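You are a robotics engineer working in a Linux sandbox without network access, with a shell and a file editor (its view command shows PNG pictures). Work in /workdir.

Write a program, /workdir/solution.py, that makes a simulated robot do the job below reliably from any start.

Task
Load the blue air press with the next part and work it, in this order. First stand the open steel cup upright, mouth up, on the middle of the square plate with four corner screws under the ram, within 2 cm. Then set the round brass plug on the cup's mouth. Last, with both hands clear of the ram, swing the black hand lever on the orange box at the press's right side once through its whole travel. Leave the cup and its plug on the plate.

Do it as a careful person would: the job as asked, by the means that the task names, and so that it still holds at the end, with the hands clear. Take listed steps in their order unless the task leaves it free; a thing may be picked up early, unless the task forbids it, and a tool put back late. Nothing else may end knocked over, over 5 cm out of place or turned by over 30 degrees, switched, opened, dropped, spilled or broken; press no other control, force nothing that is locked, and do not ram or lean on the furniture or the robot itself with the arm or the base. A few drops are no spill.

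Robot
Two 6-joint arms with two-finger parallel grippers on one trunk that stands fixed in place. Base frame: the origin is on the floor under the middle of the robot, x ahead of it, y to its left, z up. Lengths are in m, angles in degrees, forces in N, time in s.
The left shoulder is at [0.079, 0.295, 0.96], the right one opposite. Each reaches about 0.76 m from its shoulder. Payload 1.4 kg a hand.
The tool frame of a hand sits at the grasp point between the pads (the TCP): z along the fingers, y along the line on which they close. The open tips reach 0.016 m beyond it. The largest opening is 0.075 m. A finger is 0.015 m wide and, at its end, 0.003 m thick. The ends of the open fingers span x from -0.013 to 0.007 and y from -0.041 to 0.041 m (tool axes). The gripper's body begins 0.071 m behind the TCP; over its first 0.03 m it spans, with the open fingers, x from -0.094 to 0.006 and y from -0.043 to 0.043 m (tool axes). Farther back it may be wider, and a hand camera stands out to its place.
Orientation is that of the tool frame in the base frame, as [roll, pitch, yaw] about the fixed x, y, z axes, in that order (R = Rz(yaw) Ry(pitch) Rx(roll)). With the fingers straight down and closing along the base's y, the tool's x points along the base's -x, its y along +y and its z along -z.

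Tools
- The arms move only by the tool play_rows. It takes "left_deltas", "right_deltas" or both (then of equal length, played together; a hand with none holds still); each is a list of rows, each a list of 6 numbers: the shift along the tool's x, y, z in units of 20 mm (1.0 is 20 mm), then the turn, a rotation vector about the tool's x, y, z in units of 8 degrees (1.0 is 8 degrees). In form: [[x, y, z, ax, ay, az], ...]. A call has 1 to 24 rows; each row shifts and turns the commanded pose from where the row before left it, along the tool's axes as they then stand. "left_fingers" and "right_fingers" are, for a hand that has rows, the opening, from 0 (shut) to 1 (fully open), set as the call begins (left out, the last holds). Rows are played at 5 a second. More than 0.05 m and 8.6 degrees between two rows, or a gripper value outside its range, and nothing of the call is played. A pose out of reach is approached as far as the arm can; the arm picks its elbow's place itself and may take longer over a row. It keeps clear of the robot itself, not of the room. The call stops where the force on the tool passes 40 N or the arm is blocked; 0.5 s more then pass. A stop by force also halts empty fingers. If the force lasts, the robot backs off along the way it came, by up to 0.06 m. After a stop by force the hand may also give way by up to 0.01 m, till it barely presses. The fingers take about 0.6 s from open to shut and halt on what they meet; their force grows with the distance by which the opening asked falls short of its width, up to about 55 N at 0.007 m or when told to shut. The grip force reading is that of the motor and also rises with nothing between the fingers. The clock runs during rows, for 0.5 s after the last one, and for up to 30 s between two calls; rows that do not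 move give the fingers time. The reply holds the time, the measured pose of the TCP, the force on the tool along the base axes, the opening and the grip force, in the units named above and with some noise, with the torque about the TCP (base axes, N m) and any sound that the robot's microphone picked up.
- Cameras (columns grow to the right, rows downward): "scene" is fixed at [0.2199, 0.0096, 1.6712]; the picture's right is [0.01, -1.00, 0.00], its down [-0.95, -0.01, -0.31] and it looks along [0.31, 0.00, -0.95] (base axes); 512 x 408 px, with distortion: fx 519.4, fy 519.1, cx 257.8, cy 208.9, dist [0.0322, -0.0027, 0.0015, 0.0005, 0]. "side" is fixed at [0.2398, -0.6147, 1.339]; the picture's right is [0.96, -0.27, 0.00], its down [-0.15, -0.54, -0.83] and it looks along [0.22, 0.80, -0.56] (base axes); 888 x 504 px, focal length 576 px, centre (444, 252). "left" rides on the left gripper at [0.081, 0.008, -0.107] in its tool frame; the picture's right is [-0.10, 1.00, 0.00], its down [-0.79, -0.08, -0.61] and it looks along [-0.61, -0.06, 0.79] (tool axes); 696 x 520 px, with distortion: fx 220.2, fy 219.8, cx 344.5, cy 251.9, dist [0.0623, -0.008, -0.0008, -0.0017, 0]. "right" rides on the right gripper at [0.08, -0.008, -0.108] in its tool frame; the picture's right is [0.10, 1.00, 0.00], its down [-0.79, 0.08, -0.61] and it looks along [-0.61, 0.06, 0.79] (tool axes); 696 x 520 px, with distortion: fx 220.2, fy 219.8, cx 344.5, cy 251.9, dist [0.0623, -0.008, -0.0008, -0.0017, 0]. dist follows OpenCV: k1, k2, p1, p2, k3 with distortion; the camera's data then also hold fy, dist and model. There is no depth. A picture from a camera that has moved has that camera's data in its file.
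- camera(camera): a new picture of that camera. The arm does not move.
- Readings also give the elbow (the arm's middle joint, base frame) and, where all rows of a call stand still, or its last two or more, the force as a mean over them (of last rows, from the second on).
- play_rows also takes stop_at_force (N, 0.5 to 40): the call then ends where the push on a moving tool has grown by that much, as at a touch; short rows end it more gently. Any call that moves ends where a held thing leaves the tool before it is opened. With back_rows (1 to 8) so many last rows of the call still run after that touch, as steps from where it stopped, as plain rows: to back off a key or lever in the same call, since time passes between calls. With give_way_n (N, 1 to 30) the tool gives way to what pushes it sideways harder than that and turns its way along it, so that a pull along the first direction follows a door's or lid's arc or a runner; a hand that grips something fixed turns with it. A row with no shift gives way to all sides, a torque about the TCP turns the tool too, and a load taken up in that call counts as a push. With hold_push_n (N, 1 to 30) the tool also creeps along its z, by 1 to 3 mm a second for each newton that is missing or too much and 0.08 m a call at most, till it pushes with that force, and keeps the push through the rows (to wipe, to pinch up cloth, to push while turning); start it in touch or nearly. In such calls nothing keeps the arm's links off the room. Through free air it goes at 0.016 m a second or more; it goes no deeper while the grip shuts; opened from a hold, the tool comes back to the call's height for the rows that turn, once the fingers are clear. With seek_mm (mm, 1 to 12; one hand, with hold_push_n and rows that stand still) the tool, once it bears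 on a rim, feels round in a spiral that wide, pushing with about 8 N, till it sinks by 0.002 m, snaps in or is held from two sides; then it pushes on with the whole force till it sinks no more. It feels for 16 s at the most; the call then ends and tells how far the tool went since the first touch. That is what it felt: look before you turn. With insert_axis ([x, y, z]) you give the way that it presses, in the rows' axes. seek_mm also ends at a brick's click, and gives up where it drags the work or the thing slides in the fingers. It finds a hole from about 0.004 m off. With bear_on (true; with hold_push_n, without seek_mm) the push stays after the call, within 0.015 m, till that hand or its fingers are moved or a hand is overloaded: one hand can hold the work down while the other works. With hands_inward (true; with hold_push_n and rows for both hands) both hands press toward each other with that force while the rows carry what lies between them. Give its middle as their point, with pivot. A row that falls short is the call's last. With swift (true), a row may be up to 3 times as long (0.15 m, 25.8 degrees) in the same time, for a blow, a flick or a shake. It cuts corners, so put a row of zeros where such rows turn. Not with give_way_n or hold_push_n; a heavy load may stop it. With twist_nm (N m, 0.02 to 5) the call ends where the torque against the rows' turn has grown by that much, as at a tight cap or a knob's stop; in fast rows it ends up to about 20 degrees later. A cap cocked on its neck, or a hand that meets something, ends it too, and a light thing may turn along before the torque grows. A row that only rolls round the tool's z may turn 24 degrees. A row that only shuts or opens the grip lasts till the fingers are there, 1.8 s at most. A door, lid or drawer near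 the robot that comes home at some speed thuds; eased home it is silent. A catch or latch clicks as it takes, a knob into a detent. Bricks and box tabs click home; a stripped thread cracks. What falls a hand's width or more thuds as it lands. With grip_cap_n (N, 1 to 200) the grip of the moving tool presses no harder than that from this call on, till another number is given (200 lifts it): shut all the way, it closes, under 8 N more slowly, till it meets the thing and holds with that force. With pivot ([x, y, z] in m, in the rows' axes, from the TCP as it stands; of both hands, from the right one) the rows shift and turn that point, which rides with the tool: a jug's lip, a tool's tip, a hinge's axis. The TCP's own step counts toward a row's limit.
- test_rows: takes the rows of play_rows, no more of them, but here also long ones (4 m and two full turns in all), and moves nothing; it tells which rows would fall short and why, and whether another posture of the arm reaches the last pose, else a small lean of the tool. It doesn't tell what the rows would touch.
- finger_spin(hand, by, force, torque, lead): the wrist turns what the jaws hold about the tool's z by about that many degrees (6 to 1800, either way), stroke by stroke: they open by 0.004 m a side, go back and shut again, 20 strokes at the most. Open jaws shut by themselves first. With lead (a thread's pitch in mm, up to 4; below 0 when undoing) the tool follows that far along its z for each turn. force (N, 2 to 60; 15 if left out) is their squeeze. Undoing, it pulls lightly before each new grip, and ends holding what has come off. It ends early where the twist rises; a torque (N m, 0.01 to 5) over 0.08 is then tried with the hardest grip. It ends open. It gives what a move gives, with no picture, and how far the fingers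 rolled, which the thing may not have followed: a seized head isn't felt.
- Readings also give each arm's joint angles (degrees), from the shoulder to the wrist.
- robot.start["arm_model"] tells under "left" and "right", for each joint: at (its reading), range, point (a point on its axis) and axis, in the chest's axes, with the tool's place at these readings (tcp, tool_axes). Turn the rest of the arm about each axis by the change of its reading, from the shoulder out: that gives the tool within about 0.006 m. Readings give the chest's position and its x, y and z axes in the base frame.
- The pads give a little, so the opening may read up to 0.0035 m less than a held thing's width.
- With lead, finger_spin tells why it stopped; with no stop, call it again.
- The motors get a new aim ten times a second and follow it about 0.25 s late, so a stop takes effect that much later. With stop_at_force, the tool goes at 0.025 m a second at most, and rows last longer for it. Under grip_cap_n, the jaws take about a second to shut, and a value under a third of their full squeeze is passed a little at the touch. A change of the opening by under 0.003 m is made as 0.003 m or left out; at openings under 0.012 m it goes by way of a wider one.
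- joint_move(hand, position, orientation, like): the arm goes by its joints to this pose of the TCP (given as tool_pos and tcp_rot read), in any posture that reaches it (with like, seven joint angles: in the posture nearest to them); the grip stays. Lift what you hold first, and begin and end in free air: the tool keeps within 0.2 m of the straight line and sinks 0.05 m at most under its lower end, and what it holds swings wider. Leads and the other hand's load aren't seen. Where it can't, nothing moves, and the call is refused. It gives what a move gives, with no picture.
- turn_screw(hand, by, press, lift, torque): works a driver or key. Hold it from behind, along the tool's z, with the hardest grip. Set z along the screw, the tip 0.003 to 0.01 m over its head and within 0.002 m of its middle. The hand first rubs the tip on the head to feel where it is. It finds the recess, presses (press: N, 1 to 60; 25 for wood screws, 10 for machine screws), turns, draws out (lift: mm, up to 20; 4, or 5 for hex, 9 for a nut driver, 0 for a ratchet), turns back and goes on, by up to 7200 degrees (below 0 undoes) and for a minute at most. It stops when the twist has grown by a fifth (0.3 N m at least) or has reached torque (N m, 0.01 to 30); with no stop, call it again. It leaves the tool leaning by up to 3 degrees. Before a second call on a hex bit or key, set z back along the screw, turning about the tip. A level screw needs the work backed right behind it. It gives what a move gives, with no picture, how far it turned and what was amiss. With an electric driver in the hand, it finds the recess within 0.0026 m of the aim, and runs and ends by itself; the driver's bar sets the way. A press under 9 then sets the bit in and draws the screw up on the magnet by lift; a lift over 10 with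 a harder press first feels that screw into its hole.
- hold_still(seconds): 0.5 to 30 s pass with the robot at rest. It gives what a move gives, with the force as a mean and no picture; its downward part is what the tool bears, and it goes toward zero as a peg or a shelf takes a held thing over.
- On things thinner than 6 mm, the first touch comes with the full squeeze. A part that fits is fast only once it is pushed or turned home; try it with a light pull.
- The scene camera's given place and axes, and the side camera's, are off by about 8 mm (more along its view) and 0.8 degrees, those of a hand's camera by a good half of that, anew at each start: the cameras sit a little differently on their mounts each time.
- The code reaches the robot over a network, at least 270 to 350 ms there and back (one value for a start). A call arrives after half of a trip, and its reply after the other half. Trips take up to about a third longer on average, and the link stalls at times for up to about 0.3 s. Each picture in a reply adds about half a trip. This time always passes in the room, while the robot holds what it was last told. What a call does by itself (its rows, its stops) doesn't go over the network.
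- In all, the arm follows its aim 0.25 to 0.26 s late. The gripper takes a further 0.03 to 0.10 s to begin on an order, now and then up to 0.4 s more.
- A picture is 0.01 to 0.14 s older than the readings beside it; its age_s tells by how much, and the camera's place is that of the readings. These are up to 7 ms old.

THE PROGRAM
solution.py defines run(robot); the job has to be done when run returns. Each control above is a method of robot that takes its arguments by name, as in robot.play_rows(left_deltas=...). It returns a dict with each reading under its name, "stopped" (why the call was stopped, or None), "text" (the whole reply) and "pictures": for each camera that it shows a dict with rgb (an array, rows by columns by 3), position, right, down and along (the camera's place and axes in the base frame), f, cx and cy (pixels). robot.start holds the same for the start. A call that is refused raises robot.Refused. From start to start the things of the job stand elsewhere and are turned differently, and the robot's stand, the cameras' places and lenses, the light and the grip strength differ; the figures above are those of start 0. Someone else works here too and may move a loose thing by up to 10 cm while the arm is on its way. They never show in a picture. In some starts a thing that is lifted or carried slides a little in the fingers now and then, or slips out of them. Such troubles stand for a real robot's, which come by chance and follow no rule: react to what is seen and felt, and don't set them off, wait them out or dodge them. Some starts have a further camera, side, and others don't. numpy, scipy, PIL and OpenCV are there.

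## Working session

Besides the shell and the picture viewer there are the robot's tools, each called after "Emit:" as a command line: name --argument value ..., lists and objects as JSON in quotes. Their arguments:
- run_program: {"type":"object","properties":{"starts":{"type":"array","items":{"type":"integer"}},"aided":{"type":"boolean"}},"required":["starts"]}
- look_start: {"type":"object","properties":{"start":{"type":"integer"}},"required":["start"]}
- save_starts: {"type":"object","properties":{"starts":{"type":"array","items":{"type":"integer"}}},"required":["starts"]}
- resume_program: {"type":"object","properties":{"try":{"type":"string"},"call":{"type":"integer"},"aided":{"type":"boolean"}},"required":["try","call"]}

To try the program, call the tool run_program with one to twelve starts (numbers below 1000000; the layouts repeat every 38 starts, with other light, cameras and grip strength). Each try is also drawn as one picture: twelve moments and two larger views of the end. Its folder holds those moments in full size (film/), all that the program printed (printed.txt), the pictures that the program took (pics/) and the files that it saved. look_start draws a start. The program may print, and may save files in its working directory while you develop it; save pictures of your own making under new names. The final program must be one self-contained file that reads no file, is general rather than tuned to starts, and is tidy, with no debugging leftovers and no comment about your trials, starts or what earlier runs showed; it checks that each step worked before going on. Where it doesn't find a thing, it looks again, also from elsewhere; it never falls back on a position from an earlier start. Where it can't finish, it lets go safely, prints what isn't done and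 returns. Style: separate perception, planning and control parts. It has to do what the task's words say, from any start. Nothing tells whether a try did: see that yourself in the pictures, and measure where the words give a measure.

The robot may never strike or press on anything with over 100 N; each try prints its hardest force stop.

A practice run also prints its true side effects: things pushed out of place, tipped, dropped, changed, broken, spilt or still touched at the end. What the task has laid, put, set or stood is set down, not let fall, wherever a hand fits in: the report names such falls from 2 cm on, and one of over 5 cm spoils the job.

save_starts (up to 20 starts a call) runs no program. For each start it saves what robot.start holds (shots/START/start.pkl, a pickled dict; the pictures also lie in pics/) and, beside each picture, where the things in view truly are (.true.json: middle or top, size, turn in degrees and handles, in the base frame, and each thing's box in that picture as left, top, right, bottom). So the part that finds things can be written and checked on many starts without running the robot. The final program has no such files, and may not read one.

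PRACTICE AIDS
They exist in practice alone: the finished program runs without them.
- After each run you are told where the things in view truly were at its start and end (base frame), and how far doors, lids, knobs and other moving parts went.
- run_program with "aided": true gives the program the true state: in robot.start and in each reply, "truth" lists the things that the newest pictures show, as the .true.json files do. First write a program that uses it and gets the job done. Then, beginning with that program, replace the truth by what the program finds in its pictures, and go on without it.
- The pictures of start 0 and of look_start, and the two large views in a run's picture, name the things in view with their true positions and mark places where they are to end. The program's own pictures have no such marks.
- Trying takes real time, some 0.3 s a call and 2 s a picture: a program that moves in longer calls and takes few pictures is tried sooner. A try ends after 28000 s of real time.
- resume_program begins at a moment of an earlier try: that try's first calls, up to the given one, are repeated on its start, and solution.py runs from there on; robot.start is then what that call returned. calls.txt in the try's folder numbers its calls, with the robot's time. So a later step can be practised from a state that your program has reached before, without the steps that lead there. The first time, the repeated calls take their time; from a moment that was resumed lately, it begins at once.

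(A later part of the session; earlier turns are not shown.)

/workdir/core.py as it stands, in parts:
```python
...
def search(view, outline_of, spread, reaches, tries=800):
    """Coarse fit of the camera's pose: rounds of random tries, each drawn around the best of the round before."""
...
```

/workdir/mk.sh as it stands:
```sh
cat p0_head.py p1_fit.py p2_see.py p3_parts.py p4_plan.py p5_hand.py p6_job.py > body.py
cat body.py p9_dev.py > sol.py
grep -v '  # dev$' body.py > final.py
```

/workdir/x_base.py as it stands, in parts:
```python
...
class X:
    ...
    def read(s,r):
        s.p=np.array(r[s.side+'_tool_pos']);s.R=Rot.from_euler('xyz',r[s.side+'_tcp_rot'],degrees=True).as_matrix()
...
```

```bash
cd /workdir && cat p6_job.py p9_dev.py
```

```text
# ---------------------------------------------------------------------------------------------------------------
# Control: the job
# ---------------------------------------------------------------------------------------------------------------
LOAD_ATTEMPTS, LEVER_ATTEMPTS = 24, 4
LEVER_OPENING = 0.055


def report(setback):
    print("Setback:", setback)
    trace("SETBACK", setback)  # dev


def park(hand):
    """Takes the hand back beside the robot, out of the fixed cameras' way."""
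    hand.move(hand.press.inverse() @ Pose((0.28, np.sign(hand.arm.hub[1]) * 0.33, 1.0), pointing(20)), opening=FULL_GAP)


def find_press(robot, hands):
    for hand in hands:
        park(hand)
    fit = NO_FIT
    for camera in ("scene", "side", "scene"):
        if camera in robot.start["pictures"] and fit[1] < 0.5:
            fit = best_fit([fit, locate_press(View(robot.camera(camera=camera)["pictures"][camera]))])
    trace("press", *fit)  # dev
    if fit[1] < 0.3:
        raise Setback("the press was not found")
    for hand in hands:
        hand.press = fit[0]


def go_to_vantage(hand, vantage):
    hand.move(hand.facing(np.array(vantage)) @ Pose(R=pointing(42)), opening=FULL_GAP)


def survey(hand, first):
    """The cup and the plug, from one vantage after the other. The plug may stay unseen till the cup is in its place."""
    missing = CUP
    for vantage in np.roll(VANTAGES, -first, axis=0):
        go_to_vantage(hand, vantage)
        view = hand.look()
        cup = find_cup(view) if hand.placed else None
        if cup:
            missing, plug = PLUG, find_plug(view, cup)
            if plug or not is_centred(cup):
                return cup, plug
    raise Setback(f"the {missing.name} was not found standing on the press's table")


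def seen(part, solid):
    if part is None:
        raise Setback(f"the {solid.name} was not where it had been")
    return part


def sight_resting(hand, solid, part, hulls):
    view = hand.look([part.carry(solid.hull), *hulls])
    return seen(find_resting(view, solid, part), solid)


def sight_stack(hand, cup):
    """The cup and the plug that lies on it."""
    view = hand.look([cup.carry(CUP.hull), cup.carry(PLUG.hull + SEAT_HEIGHT * UP)])
    plug = seen(fit_plug_on(view, cup)[0], PLUG)
    return seen(find_resting(view.covered_by([plug.carry(PLUG.hull)], 1), CUP, cup), CUP), plug


def sight_held(hand, solid, held, hulls):
    """The held thing's pose in the tool frame, and the picture."""
    if not hand.holds(solid):
        raise Setback(f"the {solid.name} slipped out of the fingers")
    view = hand.look([(hand.pose @ held).carry(solid.hull), *hulls])
    part = find_held(view, solid, hand.pose @ held)
    return (hand.pose.inverse() @ part if part else held), view


def grasp(hand, solid, part, grip, sight):
    """Closes in on the part by stages, looking at each, and grips it. Gives its pose in the tool frame."""
    stages, within = STAGES[solid.name], np.array(GRIP_TOLERANCE[solid.name])
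    for stage in stages + [stages[-1]] * 2:
        slack = 1 + stage[1] * np.array([30, 30, 50])
        hand.settle(backed_off(grip.at(part), *stage), within * slack, step=0.03 if stage[1] else 0.005)
        part = sight(part)
        if (np.abs(hand.miss(grip.at(part))) < 1.5 * within).all():
            break
    hand.set_fingers(0.0)
    if not hand.holds(solid, 0.004):
        raise Setback(f"the fingers did not close across the middle of the {solid.name}")
    own = hand.pose.inverse() @ part
    return Pose(own.position * [1, 0, 1], pitched(np.degrees(np.arctan2(own.R[0, 2], own.R[2, 2]))))


def lift(hand, solid, held, hulls):
    """Takes up the held thing's weight and raises it till it is seen to hang clear. Gives how it hangs."""
    weight, floor = WEIGHT[solid.name], max(PLATE_Z, (hand.pose @ held).position[2])
    for _ in range(3):
        rise = floor + CLEARANCE - (hand.pose @ held).position[2]
        hand.follow([(hand.pose, weight), (hand.pose.shifted(rise * UP), weight)], step=0.012, rest=0)
        held, _ = sight_held(hand, solid, held, hulls)
        if (hand.pose @ held).position[2] > floor + 0.005:
            return held
    raise Setback(f"the {solid.name} did not come up")


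def set_down(hand, solid, held, place, hulls):
    """Carries the held thing to place, lowers it and gives up its weight, all in one slow move."""
    poses = [carrying(hand, held, point) for point in route(solid, (hand.pose @ held).position, place, hulls) + [place]]
    hand.follow([(pose, WEIGHT[solid.name]) for pose in poses] + [(poses[-1], 0.0)], step=0.04, stop_at_force=40)


def let_go(hand):
    """Lets a part that still hangs sink to rest, opens the fingers and draws them back and up."""
    if hand.load and (hand.holds(CUP) or hand.holds(PLUG)):
        hand.follow([(hand.pose, 0.0)], step=0.006)
    hand.set_fingers(FULL_GAP)
    hand.load = 0.0
    hand.move(backed_off(hand.pose, 0.012, 0.03), backed_off(hand.pose, 0.05, 0.08), step=0.015)


def break_off(hand):
    """Frees the hand after a setback, if it is down among the things."""
    for _ in range(2):
        try:
            return let_go(hand) if hand.placed and (hand.pose.position[2] < 0.95 or hand.load) else None
        except Setback as setback:
            report(setback)


def planned_grip(hand, solid, part, place, hulls):
    grip = plan_grip(hand, solid, part, place, hulls)
    if grip is None:
        raise Setback(f"the {solid.name} lies where the hand cannot take it")
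    trace("grip", np.degrees(np.arctan2(grip.heading[1], grip.heading[0])).round(), 180 - grip.tool.lean().round(), grip.tool)  # dev
    return grip


def place_cup(hand, cup, plug):
    """Stands the cup on the middle of the plate, and sets it down anew if it has landed wide of it."""
    hulls = [plug.carry(PLUG.hull)] if plug else []
    held = grasp(hand, CUP, cup, planned_grip(hand, CUP, cup, GOAL, hulls), lambda part: sight_resting(hand, CUP, part, hulls))
    for _ in range(3):
        held = lift(hand, CUP, held, hulls)
        lag = 0.004 * unit((GOAL - (hand.pose @ held).position) * [1, 1, 0])
        set_down(hand, CUP, held, GOAL + lag, hulls)
        held, _ = sight_held(hand, CUP, held, hulls)
        if level_distance((hand.pose @ held).position, GOAL) < 0.010:
            break
    let_go(hand)


def take_plug(hand, plug, cup, place):
    """Grips the plug in a way that can also set it down at place, and lifts it."""
    hulls = [cup.carry(CUP.hull)]

    def sight(part):
        if not is_on(plug, cup):
            return sight_resting(hand, PLUG, part, hulls)
        view = hand.look([part.carry(PLUG.hull), *hulls]).covered_by([part.carry(PLUG.hull)])
        return plug.shifted(seen(find_resting(view, CUP, cup), CUP).position - cup.position)

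    return lift(hand, PLUG, grasp(hand, PLUG, plug, planned_grip(hand, PLUG, plug, place, hulls), sight), hulls)


def put_plug_aside(hand, held, cups):
    """Sets the held plug down away from these poses of the cup."""
    set_down(hand, PLUG, held, spare_place(cups), [cup.carry(CUP.hull) for cup in cups])
    let_go(hand)


def sight_over(hand, held, cup):
    """The held plug's pose in the tool frame and the cup below it, both from one picture."""
    held, view = sight_held(hand, PLUG, held, [cup.carry(CUP.hull)])
    return held, seen(find_resting(view.covered_by([(hand.pose @ held).carry(PLUG.hull)], 1), CUP, cup), CUP)


def line_up(hand, held, cup):
    """Brings the held plug down to just over the cup's mouth, and again till the two are seen in line.

    Each try comes in the same way, so that the joints' friction is the same and drops out of the correction."""
    over = over_mouth(hand, cup)
    axes = carrying(hand, held, over.position).R
    for attempt in range(6):
        hand.move(*[Pose(foot - axes @ held.position, axes) for foot in over.carry(WAY_IN)], step=0.015)
        held, cup = sight_over(hand, held, cup)
        over, plug = over_mouth(hand, cup), hand.pose @ held
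        miss = over.inverse().carry(plug.position)
        trace("lined", miss * 1000)  # dev
        if attempt and np.hypot(*miss[:2]) < 0.0013 and miss[2] < 0.005:
            break
        axes = carrying(hand, held, over.position).R if plug.lean() > UPRIGHT else hand.pose.R
    return held, cup


def seat_plug(hand, held, cup):
    """Carries the held plug to the cup and lowers it into the mouth, anew if it has strayed on the way down."""
    places = route(PLUG, (hand.pose @ held).position, cup.position, [cup.carry(CUP.hull)])
    hand.move(*[carrying(hand, held, place) for place in places])
    held, cup = sight_over(hand, held, cup)
    for _ in range(3):
        held, cup = line_up(hand, held, cup)
        trace("rel", "before")  # dev
        down = hand.pose.shifted((cup.position[2] + SEAT_HEIGHT - (hand.pose @ held).position[2]) * UP)
        hand.follow([(down, hand.load), (down, 0.0)], step=0.006)
        trace("landed", over_mouth(hand, cup).inverse().carry((hand.pose @ held).position) * 1000)  # dev
        trace("rel", "down")  # dev
        if level_distance((hand.pose @ held).position, over_mouth(hand, cup).position) < 0.0028:
            return
        held = lift(hand, PLUG, held, [cup.carry(CUP.hull)])
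    raise Setback("the plug would not go into the cup's mouth")


def place_plug(hand, plug, cup):
    held = take_plug(hand, plug, cup, cup.position + SEAT_HEIGHT * UP)
    try:
        seat_plug(hand, held, cup)
    except Setback:
        if hand.holds(PLUG):
            held, view = sight_held(hand, PLUG, held, [])
            found = find_resting(view.covered_by([(hand.pose @ held).carry(PLUG.hull)]), CUP)
            put_plug_aside(hand, held, [cup, found or cup])
        raise
    let_go(hand)
    trace("rel", "RELEASED")  # dev


def load_press(hand):
    """Looks at how things stand and does the step that is due, till the plug lies in the centred cup. Gives the cup."""
    setbacks = 0
    for _ in range(LOAD_ATTEMPTS):
        try:
            cup, plug = survey(hand, setbacks // 2)
            if not is_centred(cup):
                if plug and (is_on(plug, cup) or level_distance(plug.position, GOAL) < 0.085):
                    put_plug_aside(hand, take_plug(hand, plug, cup, spare_place([cup])), [cup])
                else:
                    place_cup(hand, cup, plug)
            else:
                if is_on(plug, cup):
                    hand.move(inspecting(hand, cup))
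                    cup, plug = sight_stack(hand, cup)
                    trace("seen", (plug.carry(PLUG.height / 2 * UP) - cup.position) * 1000, round(plug.lean(), 1))  # dev
                    if is_seated(plug, cup):
                        hand.move(backed_off(hand.pose, 0.05, 0.03))
                        go_to_vantage(hand, VANTAGES[0])
                        return cup
                place_plug(hand, plug, cup)
            setbacks = 0
        except Setback as setback:
            report(setback)
            setbacks += 1
            break_off(hand)
    raise Setback("the press could not be loaded")


def is_still_loaded(hand, cup):
    try:
        cup, plug = sight_stack(hand, cup)
    except Setback:
        return False
    return level_distance(cup.position, GOAL) < 0.017 and is_on(plug, cup)


def sight_lever(hand, stage):
    """The lever's angle, seen from this stage of the way to its upper end."""
    hand.settle(backed_off(lever_grip(-LEVER_TRAVEL), *stage), 0.008, opening=FULL_GAP if stage[1] > 0.1 else LEVER_OPENING)
    angle = find_lever(hand.look())
    trace("lever", angle)  # dev
    return angle if hand.placed else None


def take_lever(hand):
    """Grips the lever's handle. Gives its angle."""
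    for _ in range(LEVER_ATTEMPTS):
        try:
            angle = seen([sight_lever(hand, stage) for stage in STAGES["lever"]][-1], LEVER)
            hand.settle(backed_off(lever_grip(angle), 0.01, 0.035), 0.005)
            hand.settle(lever_grip(angle), 0.003)
            hand.set_fingers(0.0)
            if hand.holds(LEVER):
                return angle
            raise Setback("the fingers did not close on the lever")
        except Setback as setback:
            report(setback)
            leave_lever(hand)
    raise Setback("the lever could not be gripped")


def leave_lever(hand):
    hand.set_fingers(LEVER_OPENING)
    hand.move(backed_off(hand.pose, 0.04, 0.05))


def push_lever(hand, angle):
    """Leads the gripped lever down its arc till it meets its stop. Gives the angle that the hand has come to."""
    offset = hand.pose.position - lever_grip(angle).position
    for _ in range(3):
        arc = np.linspace(angle, LEVER_TRAVEL + 5, 2 + max(0, int((LEVER_TRAVEL - angle) / 3)))[1:]
        try:
            hand.move(*[lever_grip(each).shifted(offset) for each in arc], stop_at_force=18)
        except Setback:
            pass
        angle = lever_angle(hand.pose.position - offset)
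        trace("lever", angle)  # dev
        if angle > LEVER_TRAVEL - 6 or not hand.holds(LEVER):
            break
    return angle


def swing_lever(hand, angle):
    """Swings the gripped lever to its lower end, lets go and looks whether it is there."""
    for _ in range(LEVER_ATTEMPTS):
        felt = push_lever(hand, angle)
        leave_lever(hand)
        angle = sight_lever(hand, STAGES["lever"][-1])
        if (felt if angle is None else (felt + angle) / 2) > LEVER_TRAVEL - 8:
            return
        angle = take_lever(hand)
    raise Setback("the lever did not go through its whole travel")


def withdraw(hand):
    """Lets go, if need be, and takes the hand away from the press."""
    break_off(hand)
    try:
        park(hand)
    except Setback as setback:
        report(setback)


def run(robot):
    left, right = Hand(robot, "left"), Hand(robot, "right")
    undone = "the press is not loaded and the lever is not swung"
    try:
        find_press(robot, (left, right))
        for _ in range(LEVER_ATTEMPTS):
            cup = load_press(left)
            angle = take_lever(right)
            if is_still_loaded(left, cup):
                break
            leave_lever(right)
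        else:
            raise Setback("the load does not stay in its place")
        undone = "the lever is not swung"
        swing_lever(right, angle)
        print("Done: the cup and its plug stand on the plate, and the lever is swung.")
    except Setback as setback:
        print(f"Not done: {undone}, since {setback}.")
    for hand in (right, left):
        withdraw(hand)


import pickle as _pk, traceback as _tb
np.set_printoptions(precision=1, suppress=True, linewidth=200)
_LOG, _TR, _ST = [], [], {"truth": {}, "origin": None, "n": 0, "keep": False, "out": []}
def _p(*a):
    _ST["out"].append(" ".join(str(x) for x in a))
def trace(kind, *a):
    n = _ST["n"]
    if _ST["keep"]: _TR.append((n, kind, [copy.copy(x) if isinstance(x, Hand) else x for x in a]))
    if kind == "play":
        h, r = a
        _p(n, f"t{r['time']}", h.side[0], "at", h.pose.position * 1000, "tilt %.1f" % (180 - h.pose.lean()), "F", np.array(r.get(h.side + "_mean force", r[h.side + "_ft_force"])), "gap %.1f" % (h.gap * 1000), r[h.side + "_grasp_force"], r["stopped"] or "")
    elif kind == "look":
        h = a[0]
        _p(n, "   look", h.side[0], "at", h.pose.position * 1000, "shift", h.shift * 1000, "twist", np.degrees(rotation_vector(h.twist)), "sh %.2f" % h.press_share)
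    elif kind == "part":
        tag, view, solid, pose, share = a
        t = _ST["truth"].get({"cup": "steel housing", "plug": "brass end plug"}.get(solid.name))
        e = ""
        if pose is None: return _p(n, "     ", tag, solid.name, "none")
        if t and _ST["origin"] is not None:
            e = f"err {(pose.carry(UP * solid.height / 2) + _ST['origin'] - t['centre']) * 1000} true tilt {t['tilt']}"
        _p(n, "     ", tag, solid.name, pose.position * 1000, "lean %.1f" % pose.lean(), "sh %.2f" % share, e)
    elif kind == "rel":
        t = _ST["truth"]; p, c = t.get("brass end plug"), t.get("steel housing")
        if p and c: _p(n, "RES", a[0], (np.array(p["centre"]) - c["centre"]) * 1000, "tilt", p["tilt"], "cup", (np.array(c["centre"]) - _ST["origin"])[:2] * 1000)
    else:
        _p(n, kind, *[x.position * 1000 if isinstance(x, Pose) else x for x in a])
class _Spy:
    def __init__(s, r):
        s.r, s.start, s.Refused = r, r.start, r.Refused
        s.note("start", {}, r.start)
    def note(s, name, kw, reply):
        _LOG.append((name, kw, reply))
        if name != "start": _ST["n"] += 1
        if "truth" in reply:
            _ST["truth"] = {t["name"]: t for t in reply["truth"]}
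            if "press bolster" in _ST["truth"]: _ST["origin"] = np.array(_ST["truth"]["press bolster"]["top"]) * [1, 1, 0]
            if "press lever" in _ST["truth"] and _ST["truth"]["press lever"]["now"] != _ST.get("lever", -25.0):
                _ST["lever"] = _ST["truth"]["press lever"]["now"]; _p(_ST["n"], "TRUE LEVER", _ST["lever"])
        if "sound" in reply or "heard" in reply: _p(_ST["n"], "SOUND", reply.get("sound"), reply.get("heard"))
        return reply
    def __getattr__(s, name):
        return lambda **kw: s.note(name, kw, getattr(s.r, name)(**kw))
_run = run
def run(robot, save=True):
    try:
        _run(_Spy(robot))
    except Exception:
        _p(_tb.format_exc()); print(_tb.format_exc()[-600:])
    finally:
        if save:
            _pk.dump(_LOG, open("log.pkl", "wb")); open("trace.txt", "w").write("\n".join(_ST["out"]) + "\n")
```

```bash
cd /workdir && sh mk.sh && python - <<'E'
import ast,re,collections
src=open('final.py').read()
tree=ast.parse(src)
names=collections.Counter()
defs=[]
for n in ast.walk(tree):
    if isinstance(n,ast.Name): names[n.id]+= isinstance(n.ctx,ast.Load)
    if isinstance(n,ast.Attribute): names[n.attr]+= isinstance(n.ctx,ast.Load)
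    if isinstance(n,(ast.FunctionDef,ast.ClassDef)): defs.append(n.name)
    if isinstance(n,ast.Name) and isinstance(n.ctx,ast.Store): defs.append(n.id)
    if isinstance(n,ast.Attribute) and isinstance(n.ctx,ast.Store): defs.append(n.attr)
    if isinstance(n,ast.arg): defs.append(n.arg)
print('unused',sorted({d for d in defs if not names[d]}))
print('long',[(i+1,len(l)) for i,l in enumerate(src.split('\n')) if len(l)>128])
print([l for l in src.split('\n') if re.search('trace|truth|dev\\b|open\\(',l)])
E
cp final.py solution.py; python -c "import solution"; ls; ls runs 2>/dev/null | tail -5
```

```text
unused ['_', '__init__', '__matmul__']
long []
[]
ba.py
base_x.py
body.py
core.py
crop.py
dev.py
dv.py
final.py
g2.py
gba.py
grip.json
kin.py
lst.py
mk.sh
mkset.py
mont.py
old
p0_head.py
p1_fit.py
p2_see.py
p3_parts.py
p4_plan.py
p5_hand.py
p6_job.py
p9_dev.py
pics
pm.py
press.json
q.py
q2.py
rp.py
runs
shots
show.py
sol.py
solution.py
st.py
start0
t1.py
t10.py
t11.py
t2.py
t3.py
t4.py
t5.py
t6.py
t7.py
t8.py
t9.py
tl.py
v
x_base.py
x_res.py
x_seat.py
xs.py
xs2.py
022_start56
022_start57
022_start62
022_start67
022_start72
```

Emit:
run_program --starts '[120,123,124,125,126,127]'

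```text
start 120: the program ran to its end; ended at 181 s after 67 calls; force stops 0; side effects: none; picture: runs/023_start120/film.png
truly, at the start (base frame, m): steel housing middle [0.462, 0.187, 0.81], turned -29.0 degrees; press bolster top [0.56, 0.005, 0.795], turned -90.0 degrees; brass end plug middle [0.58, 0.185, 0.791], turned -90.0 degrees; press lever middle [0.479, -0.27, 0.723], turned to -25.0 degrees (shut -25.0, open 25.0); hex plug middle [0.58, 0.615, 0.737], turned -90.0 degrees
truly, at the end (base frame, m): steel housing middle [0.556, 0.008, 0.825], turned -44.0 degrees; press bolster top [0.56, 0.005, 0.795], turned -90.0 degrees; brass end plug middle [0.556, 0.008, 0.858], turned -109.0 degrees; press lever middle [0.479, -0.27, 0.657], turned to 25.0 degrees (shut -25.0, open 25.0); press ram middle [0.56, 0.005, 1.04], slid to 0.3665 (shut 0.0, open 0.42)
truly, parts that move: press lever turns from -25 (shut) to 25 (open) degrees: -25 at the start, -25 to 25 on the way, 25 at the end; press ram slides from 0 (shut) to 420 (open) mm: 366.5 at the start, 366.5 to 366.5 on the way, 366.5 at the end
Done: the cup and its plug stand on the plate, and the lever is swung.

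start 123: the program ran to its end; ended at 369 s after 141 calls; force stops 1, the hardest at 40 N; side effects: none; picture: runs/023_start123/film.png
truly, at the start (base frame, m): steel housing middle [0.509, 0.25, 0.81], turned -87.0 degrees; press bolster top [0.61, 0.055, 0.795], turned -90.0 degrees; brass end plug middle [0.63, 0.238, 0.791], turned -90.0 degrees; press lever middle [0.529, -0.22, 0.723], turned to -25.0 degrees (shut -25.0, open 25.0)
truly, at the end (base frame, m): steel housing middle [0.607, 0.061, 0.825], turned -103.0 degrees; press bolster top [0.61, 0.055, 0.795], turned -90.0 degrees; brass end plug middle [0.607, 0.061, 0.858], turned -105.0 degrees; press lever middle [0.529, -0.22, 0.657], turned to 25.0 degrees (shut -25.0, open 25.0); press ram middle [0.61, 0.055, 1.04], slid to 0.3665 (shut 0.0, open 0.42)
truly, parts that move: press lever turns from -25 (shut) to 25 (open) degrees: -25 at the start, -25 to 25 on the way, 25 at the end; press ram slides from 0 (shut) to 420 (open) mm: 0 at the start, 0 to 366.5 on the way, 366.5 at the end
Setback: the left arm could not reach its aim
Setback: the left arm was stopped in row 3 (left hand): the force on the tool passed its limit at 40 N (the readings are from after the stop)
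Done: the cup and its plug stand on the plate, and the lever is swung.

start 124: the program ran to its end; ended at 174 s after 64 calls; force stops 0; side effects: none; picture: runs/023_start124/film.png
truly, at the start (base frame, m): steel housing middle [0.494, 0.255, 0.81], turned -23.0 degrees; press bolster top [0.61, 0.055, 0.795], turned -90.0 degrees; brass end plug middle [0.63, 0.218, 0.791], turned -90.0 degrees; press lever middle [0.529, -0.22, 0.723], turned to -25.0 degrees (shut -25.0, open 25.0)
truly, at the end (base frame, m): steel housing middle [0.604, 0.055, 0.825], turned -42.0 degrees; press bolster top [0.61, 0.055, 0.795], turned -90.0 degrees; brass end plug middle [0.604, 0.055, 0.858], turned -106.0 degrees; press lever middle [0.529, -0.22, 0.657], turned to 25.0 degrees (shut -25.0, open 25.0); press ram middle [0.61, 0.055, 1.04], slid to 0.3665 (shut 0.0, open 0.42)
truly, parts that move: press lever turns from -25 (shut) to 25 (open) degrees: -25 at the start, -25 to 25 on the way, 25 at the end; press ram slides from 0 (shut) to 420 (open) mm: 238.2 at the start, 238.2 to 366.5 on the way, 366.5 at the end
Done: the cup and its plug stand on the plate, and the lever is swung.

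start 125: the program ran to its end; ended at 171 s after 65 calls; force stops 0; side effects: none; picture: runs/023_start125/film.png
truly, at the start (base frame, m): steel housing middle [0.456, 0.241, 0.81], turned -62.0 degrees; press bolster top [0.56, 0.055, 0.795], turned -90.0 degrees; brass end plug middle [0.58, 0.223, 0.791], turned -90.0 degrees; press lever middle [0.479, -0.22, 0.723], turned to -25.0 degrees (shut -25.0, open 25.0)
truly, at the end (base frame, m): steel housing middle [0.557, 0.056, 0.825], turned -79.0 degrees; press bolster top [0.56, 0.055, 0.795], turned -90.0 degrees; brass end plug middle [0.557, 0.056, 0.858], turned -105.0 degrees; press lever middle [0.479, -0.22, 0.657], turned to 25.0 degrees (shut -25.0, open 25.0); press ram middle [0.56, 0.055, 1.04], slid to 0.3665 (shut 0.0, open 0.42)
truly, parts that move: press lever turns from -25 (shut) to 25 (open) degrees: -25 at the start, -25 to 25 on the way, 25 at the end; press ram slides from 0 (shut) to 420 (open) mm: 241.3 at the start, 241.3 to 366.5 on the way, 366.5 at the end
Done: the cup and its plug stand on the plate, and the lever is swung.

start 126: the program ran to its end; ended at 194 s after 75 calls; force stops 0; side effects: none; picture: runs/023_start126/film.png
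truly, at the start (base frame, m): steel housing middle [0.49, 0.128, 0.81], turned -73.0 degrees; press bolster top [0.61, 0.105, 0.795], turned -90.0 degrees; brass end plug middle [0.63, 0.292, 0.791], turned -90.0 degrees; press lever middle [0.529, -0.17, 0.723], turned to -25.0 degrees (shut -25.0, open 25.0)
truly, at the end (base frame, m): steel housing middle [0.605, 0.103, 0.825], turned -71.0 degrees; press bolster top [0.61, 0.105, 0.795], turned -90.0 degrees; brass end plug middle [0.605, 0.103, 0.858], turned -109.0 degrees; press lever middle [0.529, -0.17, 0.657], turned to 25.0 degrees (shut -25.0, open 25.0); press ram middle [0.61, 0.105, 1.04], slid to 0.3665 (shut 0.0, open 0.42)
truly, parts that move: press lever turns from -25 (shut) to 25 (open) degrees: -25 at the start, -25 to 25 on the way, 25 at the end; press ram slides from 0 (shut) to 420 (open) mm: 240.3 at the start, 240.3 to 366.5 on the way, 366.5 at the end
Done: the cup and its plug stand on the plate, and the lever is swung.

start 127: the program ran to its end; ended at 226 s after 90 calls; force stops 0; side effects: none; picture: runs/023_start127/film.png
truly, at the start (base frame, m): steel housing middle [0.445, 0.201, 0.81], turned -149.0 degrees; press bolster top [0.56, 0.005, 0.795], turned -90.0 degrees; brass end plug middle [0.58, 0.196, 0.791], turned -90.0 degrees; press lever middle [0.479, -0.27, 0.723], turned to -25.0 degrees (shut -25.0, open 25.0)
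truly, at the end (base frame, m): steel housing middle [0.563, 0.008, 0.825], turned -166.0 degrees; press bolster top [0.56, 0.005, 0.795], turned -90.0 degrees; brass end plug middle [0.563, 0.008, 0.858], turned -134.0 degrees; press lever middle [0.479, -0.27, 0.657], turned to 25.0 degrees (shut -25.0, open 25.0); press ram middle [0.56, 0.005, 1.04], slid to 0.3665 (shut 0.0, open 0.42)
truly, parts that move: press lever turns from -25 (shut) to 25 (open) degrees: -25 at the start, -25 to 25 on the way, 25 at the end; press ram slides from 0 (shut) to 420 (open) mm: 366.5 at the start, 366.5 to 366.5 on the way, 366.5 at the end
Setback: the left arm was stopped in row 8 (left hand): the held thing left the tool
Done: the cup and its plug stand on the plate, and the lever is swung.
```

View /workdir/runs/023_start123/film.png

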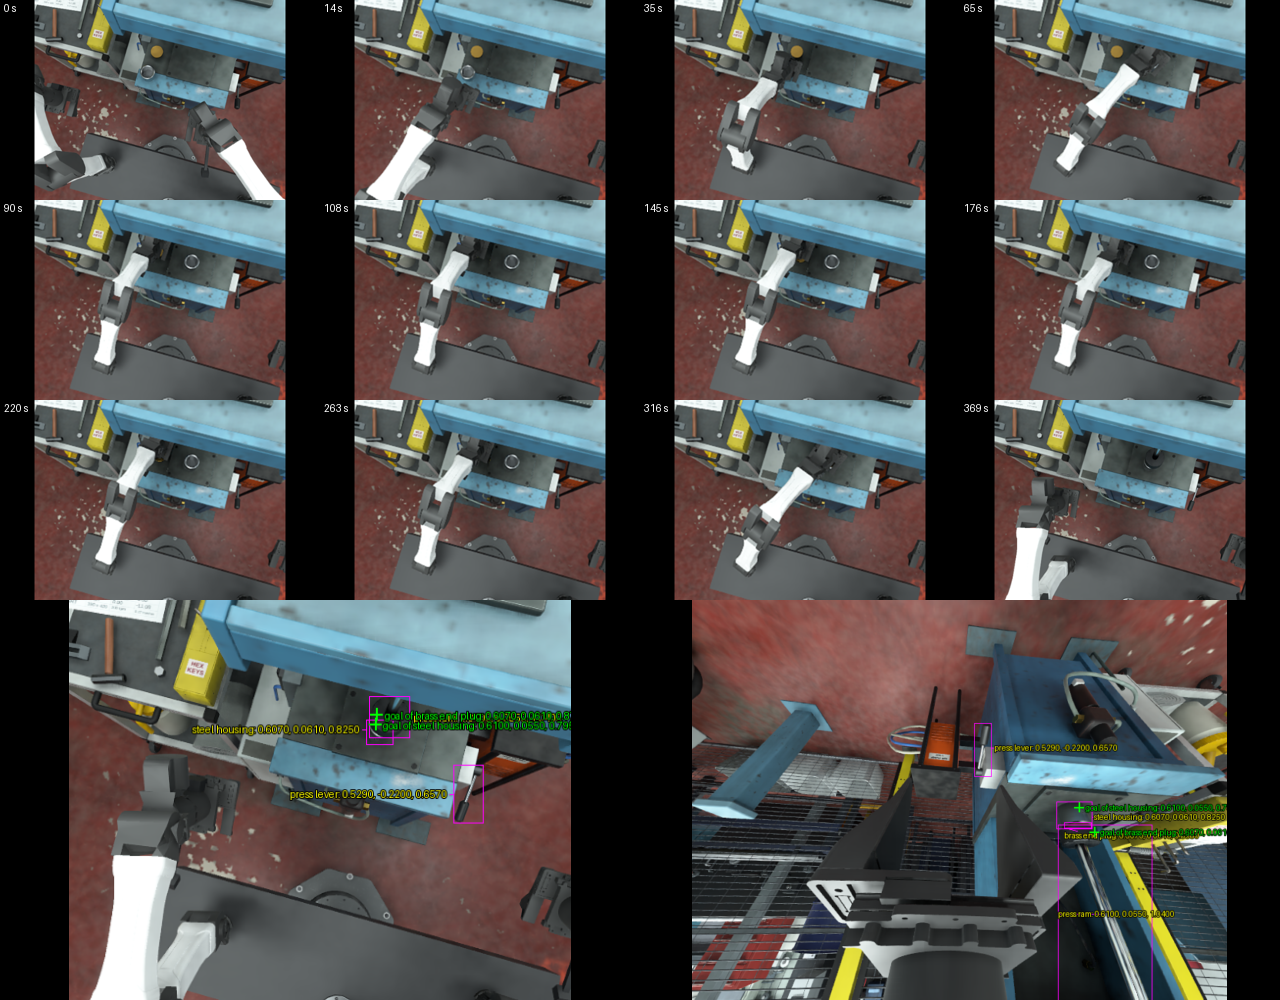

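```bash
cd /workdir && ls runs/023_start123 runs/023_start123/pics | head -80; cut -c1-220 runs/023_start123/calls.txt
```

```text
runs/023_start123:
calls.txt
film
film.png
pics
printed.txt
solution.py

runs/023_start123/pics:
000_left.json
000_left.png
000_right.json
000_right.png
000_scene.json
000_scene.png
000_side.json
000_side.png
004_scene.json
004_scene.png
006_left.json
006_left.png
010_left.json
010_left.png
013_left.json
013_left.png
017_left.json
017_left.png
020_left.json
020_left.png
024_left.json
024_left.png
027_left.json
027_left.png
032_left.json
032_left.png
035_left.json
035_left.png
037_left.json
037_left.png
045_left.json
045_left.png
052_left.json
052_left.png
055_left.json
055_left.png
059_left.json
059_left.png
061_left.json
061_left.png
064_left.json
064_left.png
066_left.json
066_left.png
069_left.json
069_left.png
071_left.json
071_left.png
080_left.json
080_left.png
083_left.json
083_left.png
085_left.json
085_left.png
087_left.json
087_left.png
091_left.json
091_left.png
093_left.json
093_left.png
096_left.json
096_left.png
098_left.json
098_left.png
100_left.json
100_left.png
103_left.json
103_left.png
105_left.json
105_left.png
114_left.json
1 4.5 s play_rows
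2 9.0 s play_rows
3 9.4 s camera
4 14.1 s play_rows
5 14.4 s camera
6 22.0 s play_rows
7 22.4 s camera
8 25.3 s play_rows
9 26.8 s play_rows
10 27.2 s camera
11 29.7 s play_rows
12 31.2 s play_rows
13 31.5 s camera
14 35.5 s play_rows
15 35.9 s camera
16 38.8 s play_rows
17 42.7 s play_rows
18 43.1 s camera
19 58.7 s play_rows
20 59.0 s camera
21 61.5 s play_rows
22 65.1 s play_rows
23 69.4 s play_rows
24 69.8 s camera
25 76.3 s play_rows
26 76.7 s camera
27 79.4 s play_rows
28 79.7 s camera
29 83.9 s play_rows
30 85.4 s play_rows
31 86.8 s play_rows
32 88.3 s play_rows
33 89.8 s play_rows
34 90.2 s camera
35 92.5 s play_rows
36 94.0 s play_rows
37 95.6 s play_rows
38 97.3 s play_rows
39 99.0 s play_rows
40 99.3 s camera
41 101.7 s play_rows
42 102.1 s camera
43 104.8 s play_rows
44 108.1 s play_rows
45 108.5 s camera
46 113.1 s play_rows
47 113.4 s camera
48 117.4 s play_rows
49 117.7 s camera
50 121.7 s play_rows
51 122.1 s camera
52 126.0 s play_rows
53 126.4 s camera
54 129.5 s play_rows
55 129.9 s camera
56 144.7 s play_rows
57 146.8 s play_rows
58 150.2 s play_rows
59 152.1 s play_rows
60 155.6 s play_rows
61 158.6 s play_rows
62 158.9 s camera
63 165.3 s play_rows
64 165.6 s camera
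65 168.4 s play_rows
66 168.7 s camera
67 172.8 s play_rows
68 173.1 s camera
69 175.9 s play_rows
70 179.0 s play_rows
71 179.4 s camera
72 181.9 s play_rows
73 182.3 s camera
74 186.7 s play_rows
75 187.0 s camera
76 191.0 s play_rows
77 191.4 s camera
78 195.4 s play_rows
79 195.8 s camera
80 199.8 s play_rows
81 200.2 s camera
82 202.7 s play_rows
83 203.1 s camera
84 220.2 s play_rows
85 222.3 s play_rows
86 225.8 s play_rows
87 227.7 s play_rows
88 231.1 s play_rows
89 234.8 s play_rows
90 235.2 s camera
91 242.2 s play_rows
92 242.6 s camera
93 248.9 s play_rows
94 249.2 s camera
95 252.1 s play_rows
96 252.4 s camera
97 256.4 s play_rows
98 256.8 s camera
99 259.6 s play_rows
100 262.7 s play_rows
101 263.1 s camera
102 267.8 s play_rows
103 268.1 s camera
104 272.2 s play_rows
105 272.5 s camera
106 276.6 s play_rows
107 276.9 s camera
108 281.0 s play_rows
109 281.3 s camera
110 285.3 s play_rows
111 285.6 s camera
112 289.6 s play_rows
113 289.9 s camera
114 293.8 s play_rows
115 294.2 s camera
116 299.2 s play_rows
117 301.3 s play_rows
118 304.8 s play_rows
119 308.8 s play_rows
120 309.2 s camera
121 316.1 s play_rows
122 316.5 s camera
123 319.6 s play_rows
124 323.3 s play_rows
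125 326.8 s play_rows
126 327.1 s camera
127 333.9 s play_rows
128 334.2 s camera
129 337.6 s play_rows
130 339.3 s play_rows
131 341.4 s play_rows
132 341.7 s camera
133 347.9 s play_rows
134 350.0 s play_rows
135 352.1 s play_rows
136 354.7 s play_rows
137 355.1 s camera
138 358.9 s play_rows
139 362.4 s play_rows
140 365.8 s play_rows
141 368.9 s play_rows
```

```bash
cd /workdir && cp sol.py solution.py
```

```text
(no output)
```

Emit:
run_program --starts '[123]' --aided true

```text
start 123: the program ran to its end; ended at 426 s after 185 calls; force stops 0; side effects: none; picture: runs/024_start123/film.png
truly, at the start (base frame, m): steel housing middle [0.509, 0.25, 0.81], turned -87.0 degrees; press bolster top [0.61, 0.055, 0.795], turned -90.0 degrees; brass end plug middle [0.63, 0.238, 0.791], turned -90.0 degrees; press lever middle [0.529, -0.22, 0.723], turned to -25.0 degrees (shut -25.0, open 25.0)
truly, at the end (base frame, m): steel housing middle [0.6, 0.055, 0.825], turned -103.0 degrees; press bolster top [0.61, 0.055, 0.795], turned -90.0 degrees; brass end plug middle [0.6, 0.055, 0.858], turned -84.0 degrees; press lever middle [0.529, -0.22, 0.657], turned to 25.0 degrees (shut -25.0, open 25.0); press ram middle [0.61, 0.055, 1.04], slid to 0.3665 (shut 0.0, open 0.42)
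truly, parts that move: press lever turns from -25 (shut) to 25 (open) degrees: -25 at the start, -25 to 25 on the way, 25 at the end; press ram slides from 0 (shut) to 420 (open) mm: 0 at the start, 0 to 366.5 on the way, 366.5 at the end
Setback: the left arm was stopped in row 6 (left hand): the held thing left the tool
Setback: the left arm was stopped in row 12 (left hand): the held thing left the tool
Setback: the left arm could not reach its aim
Done: the cup and its plug stand on the plate, and the lever is swung.
```

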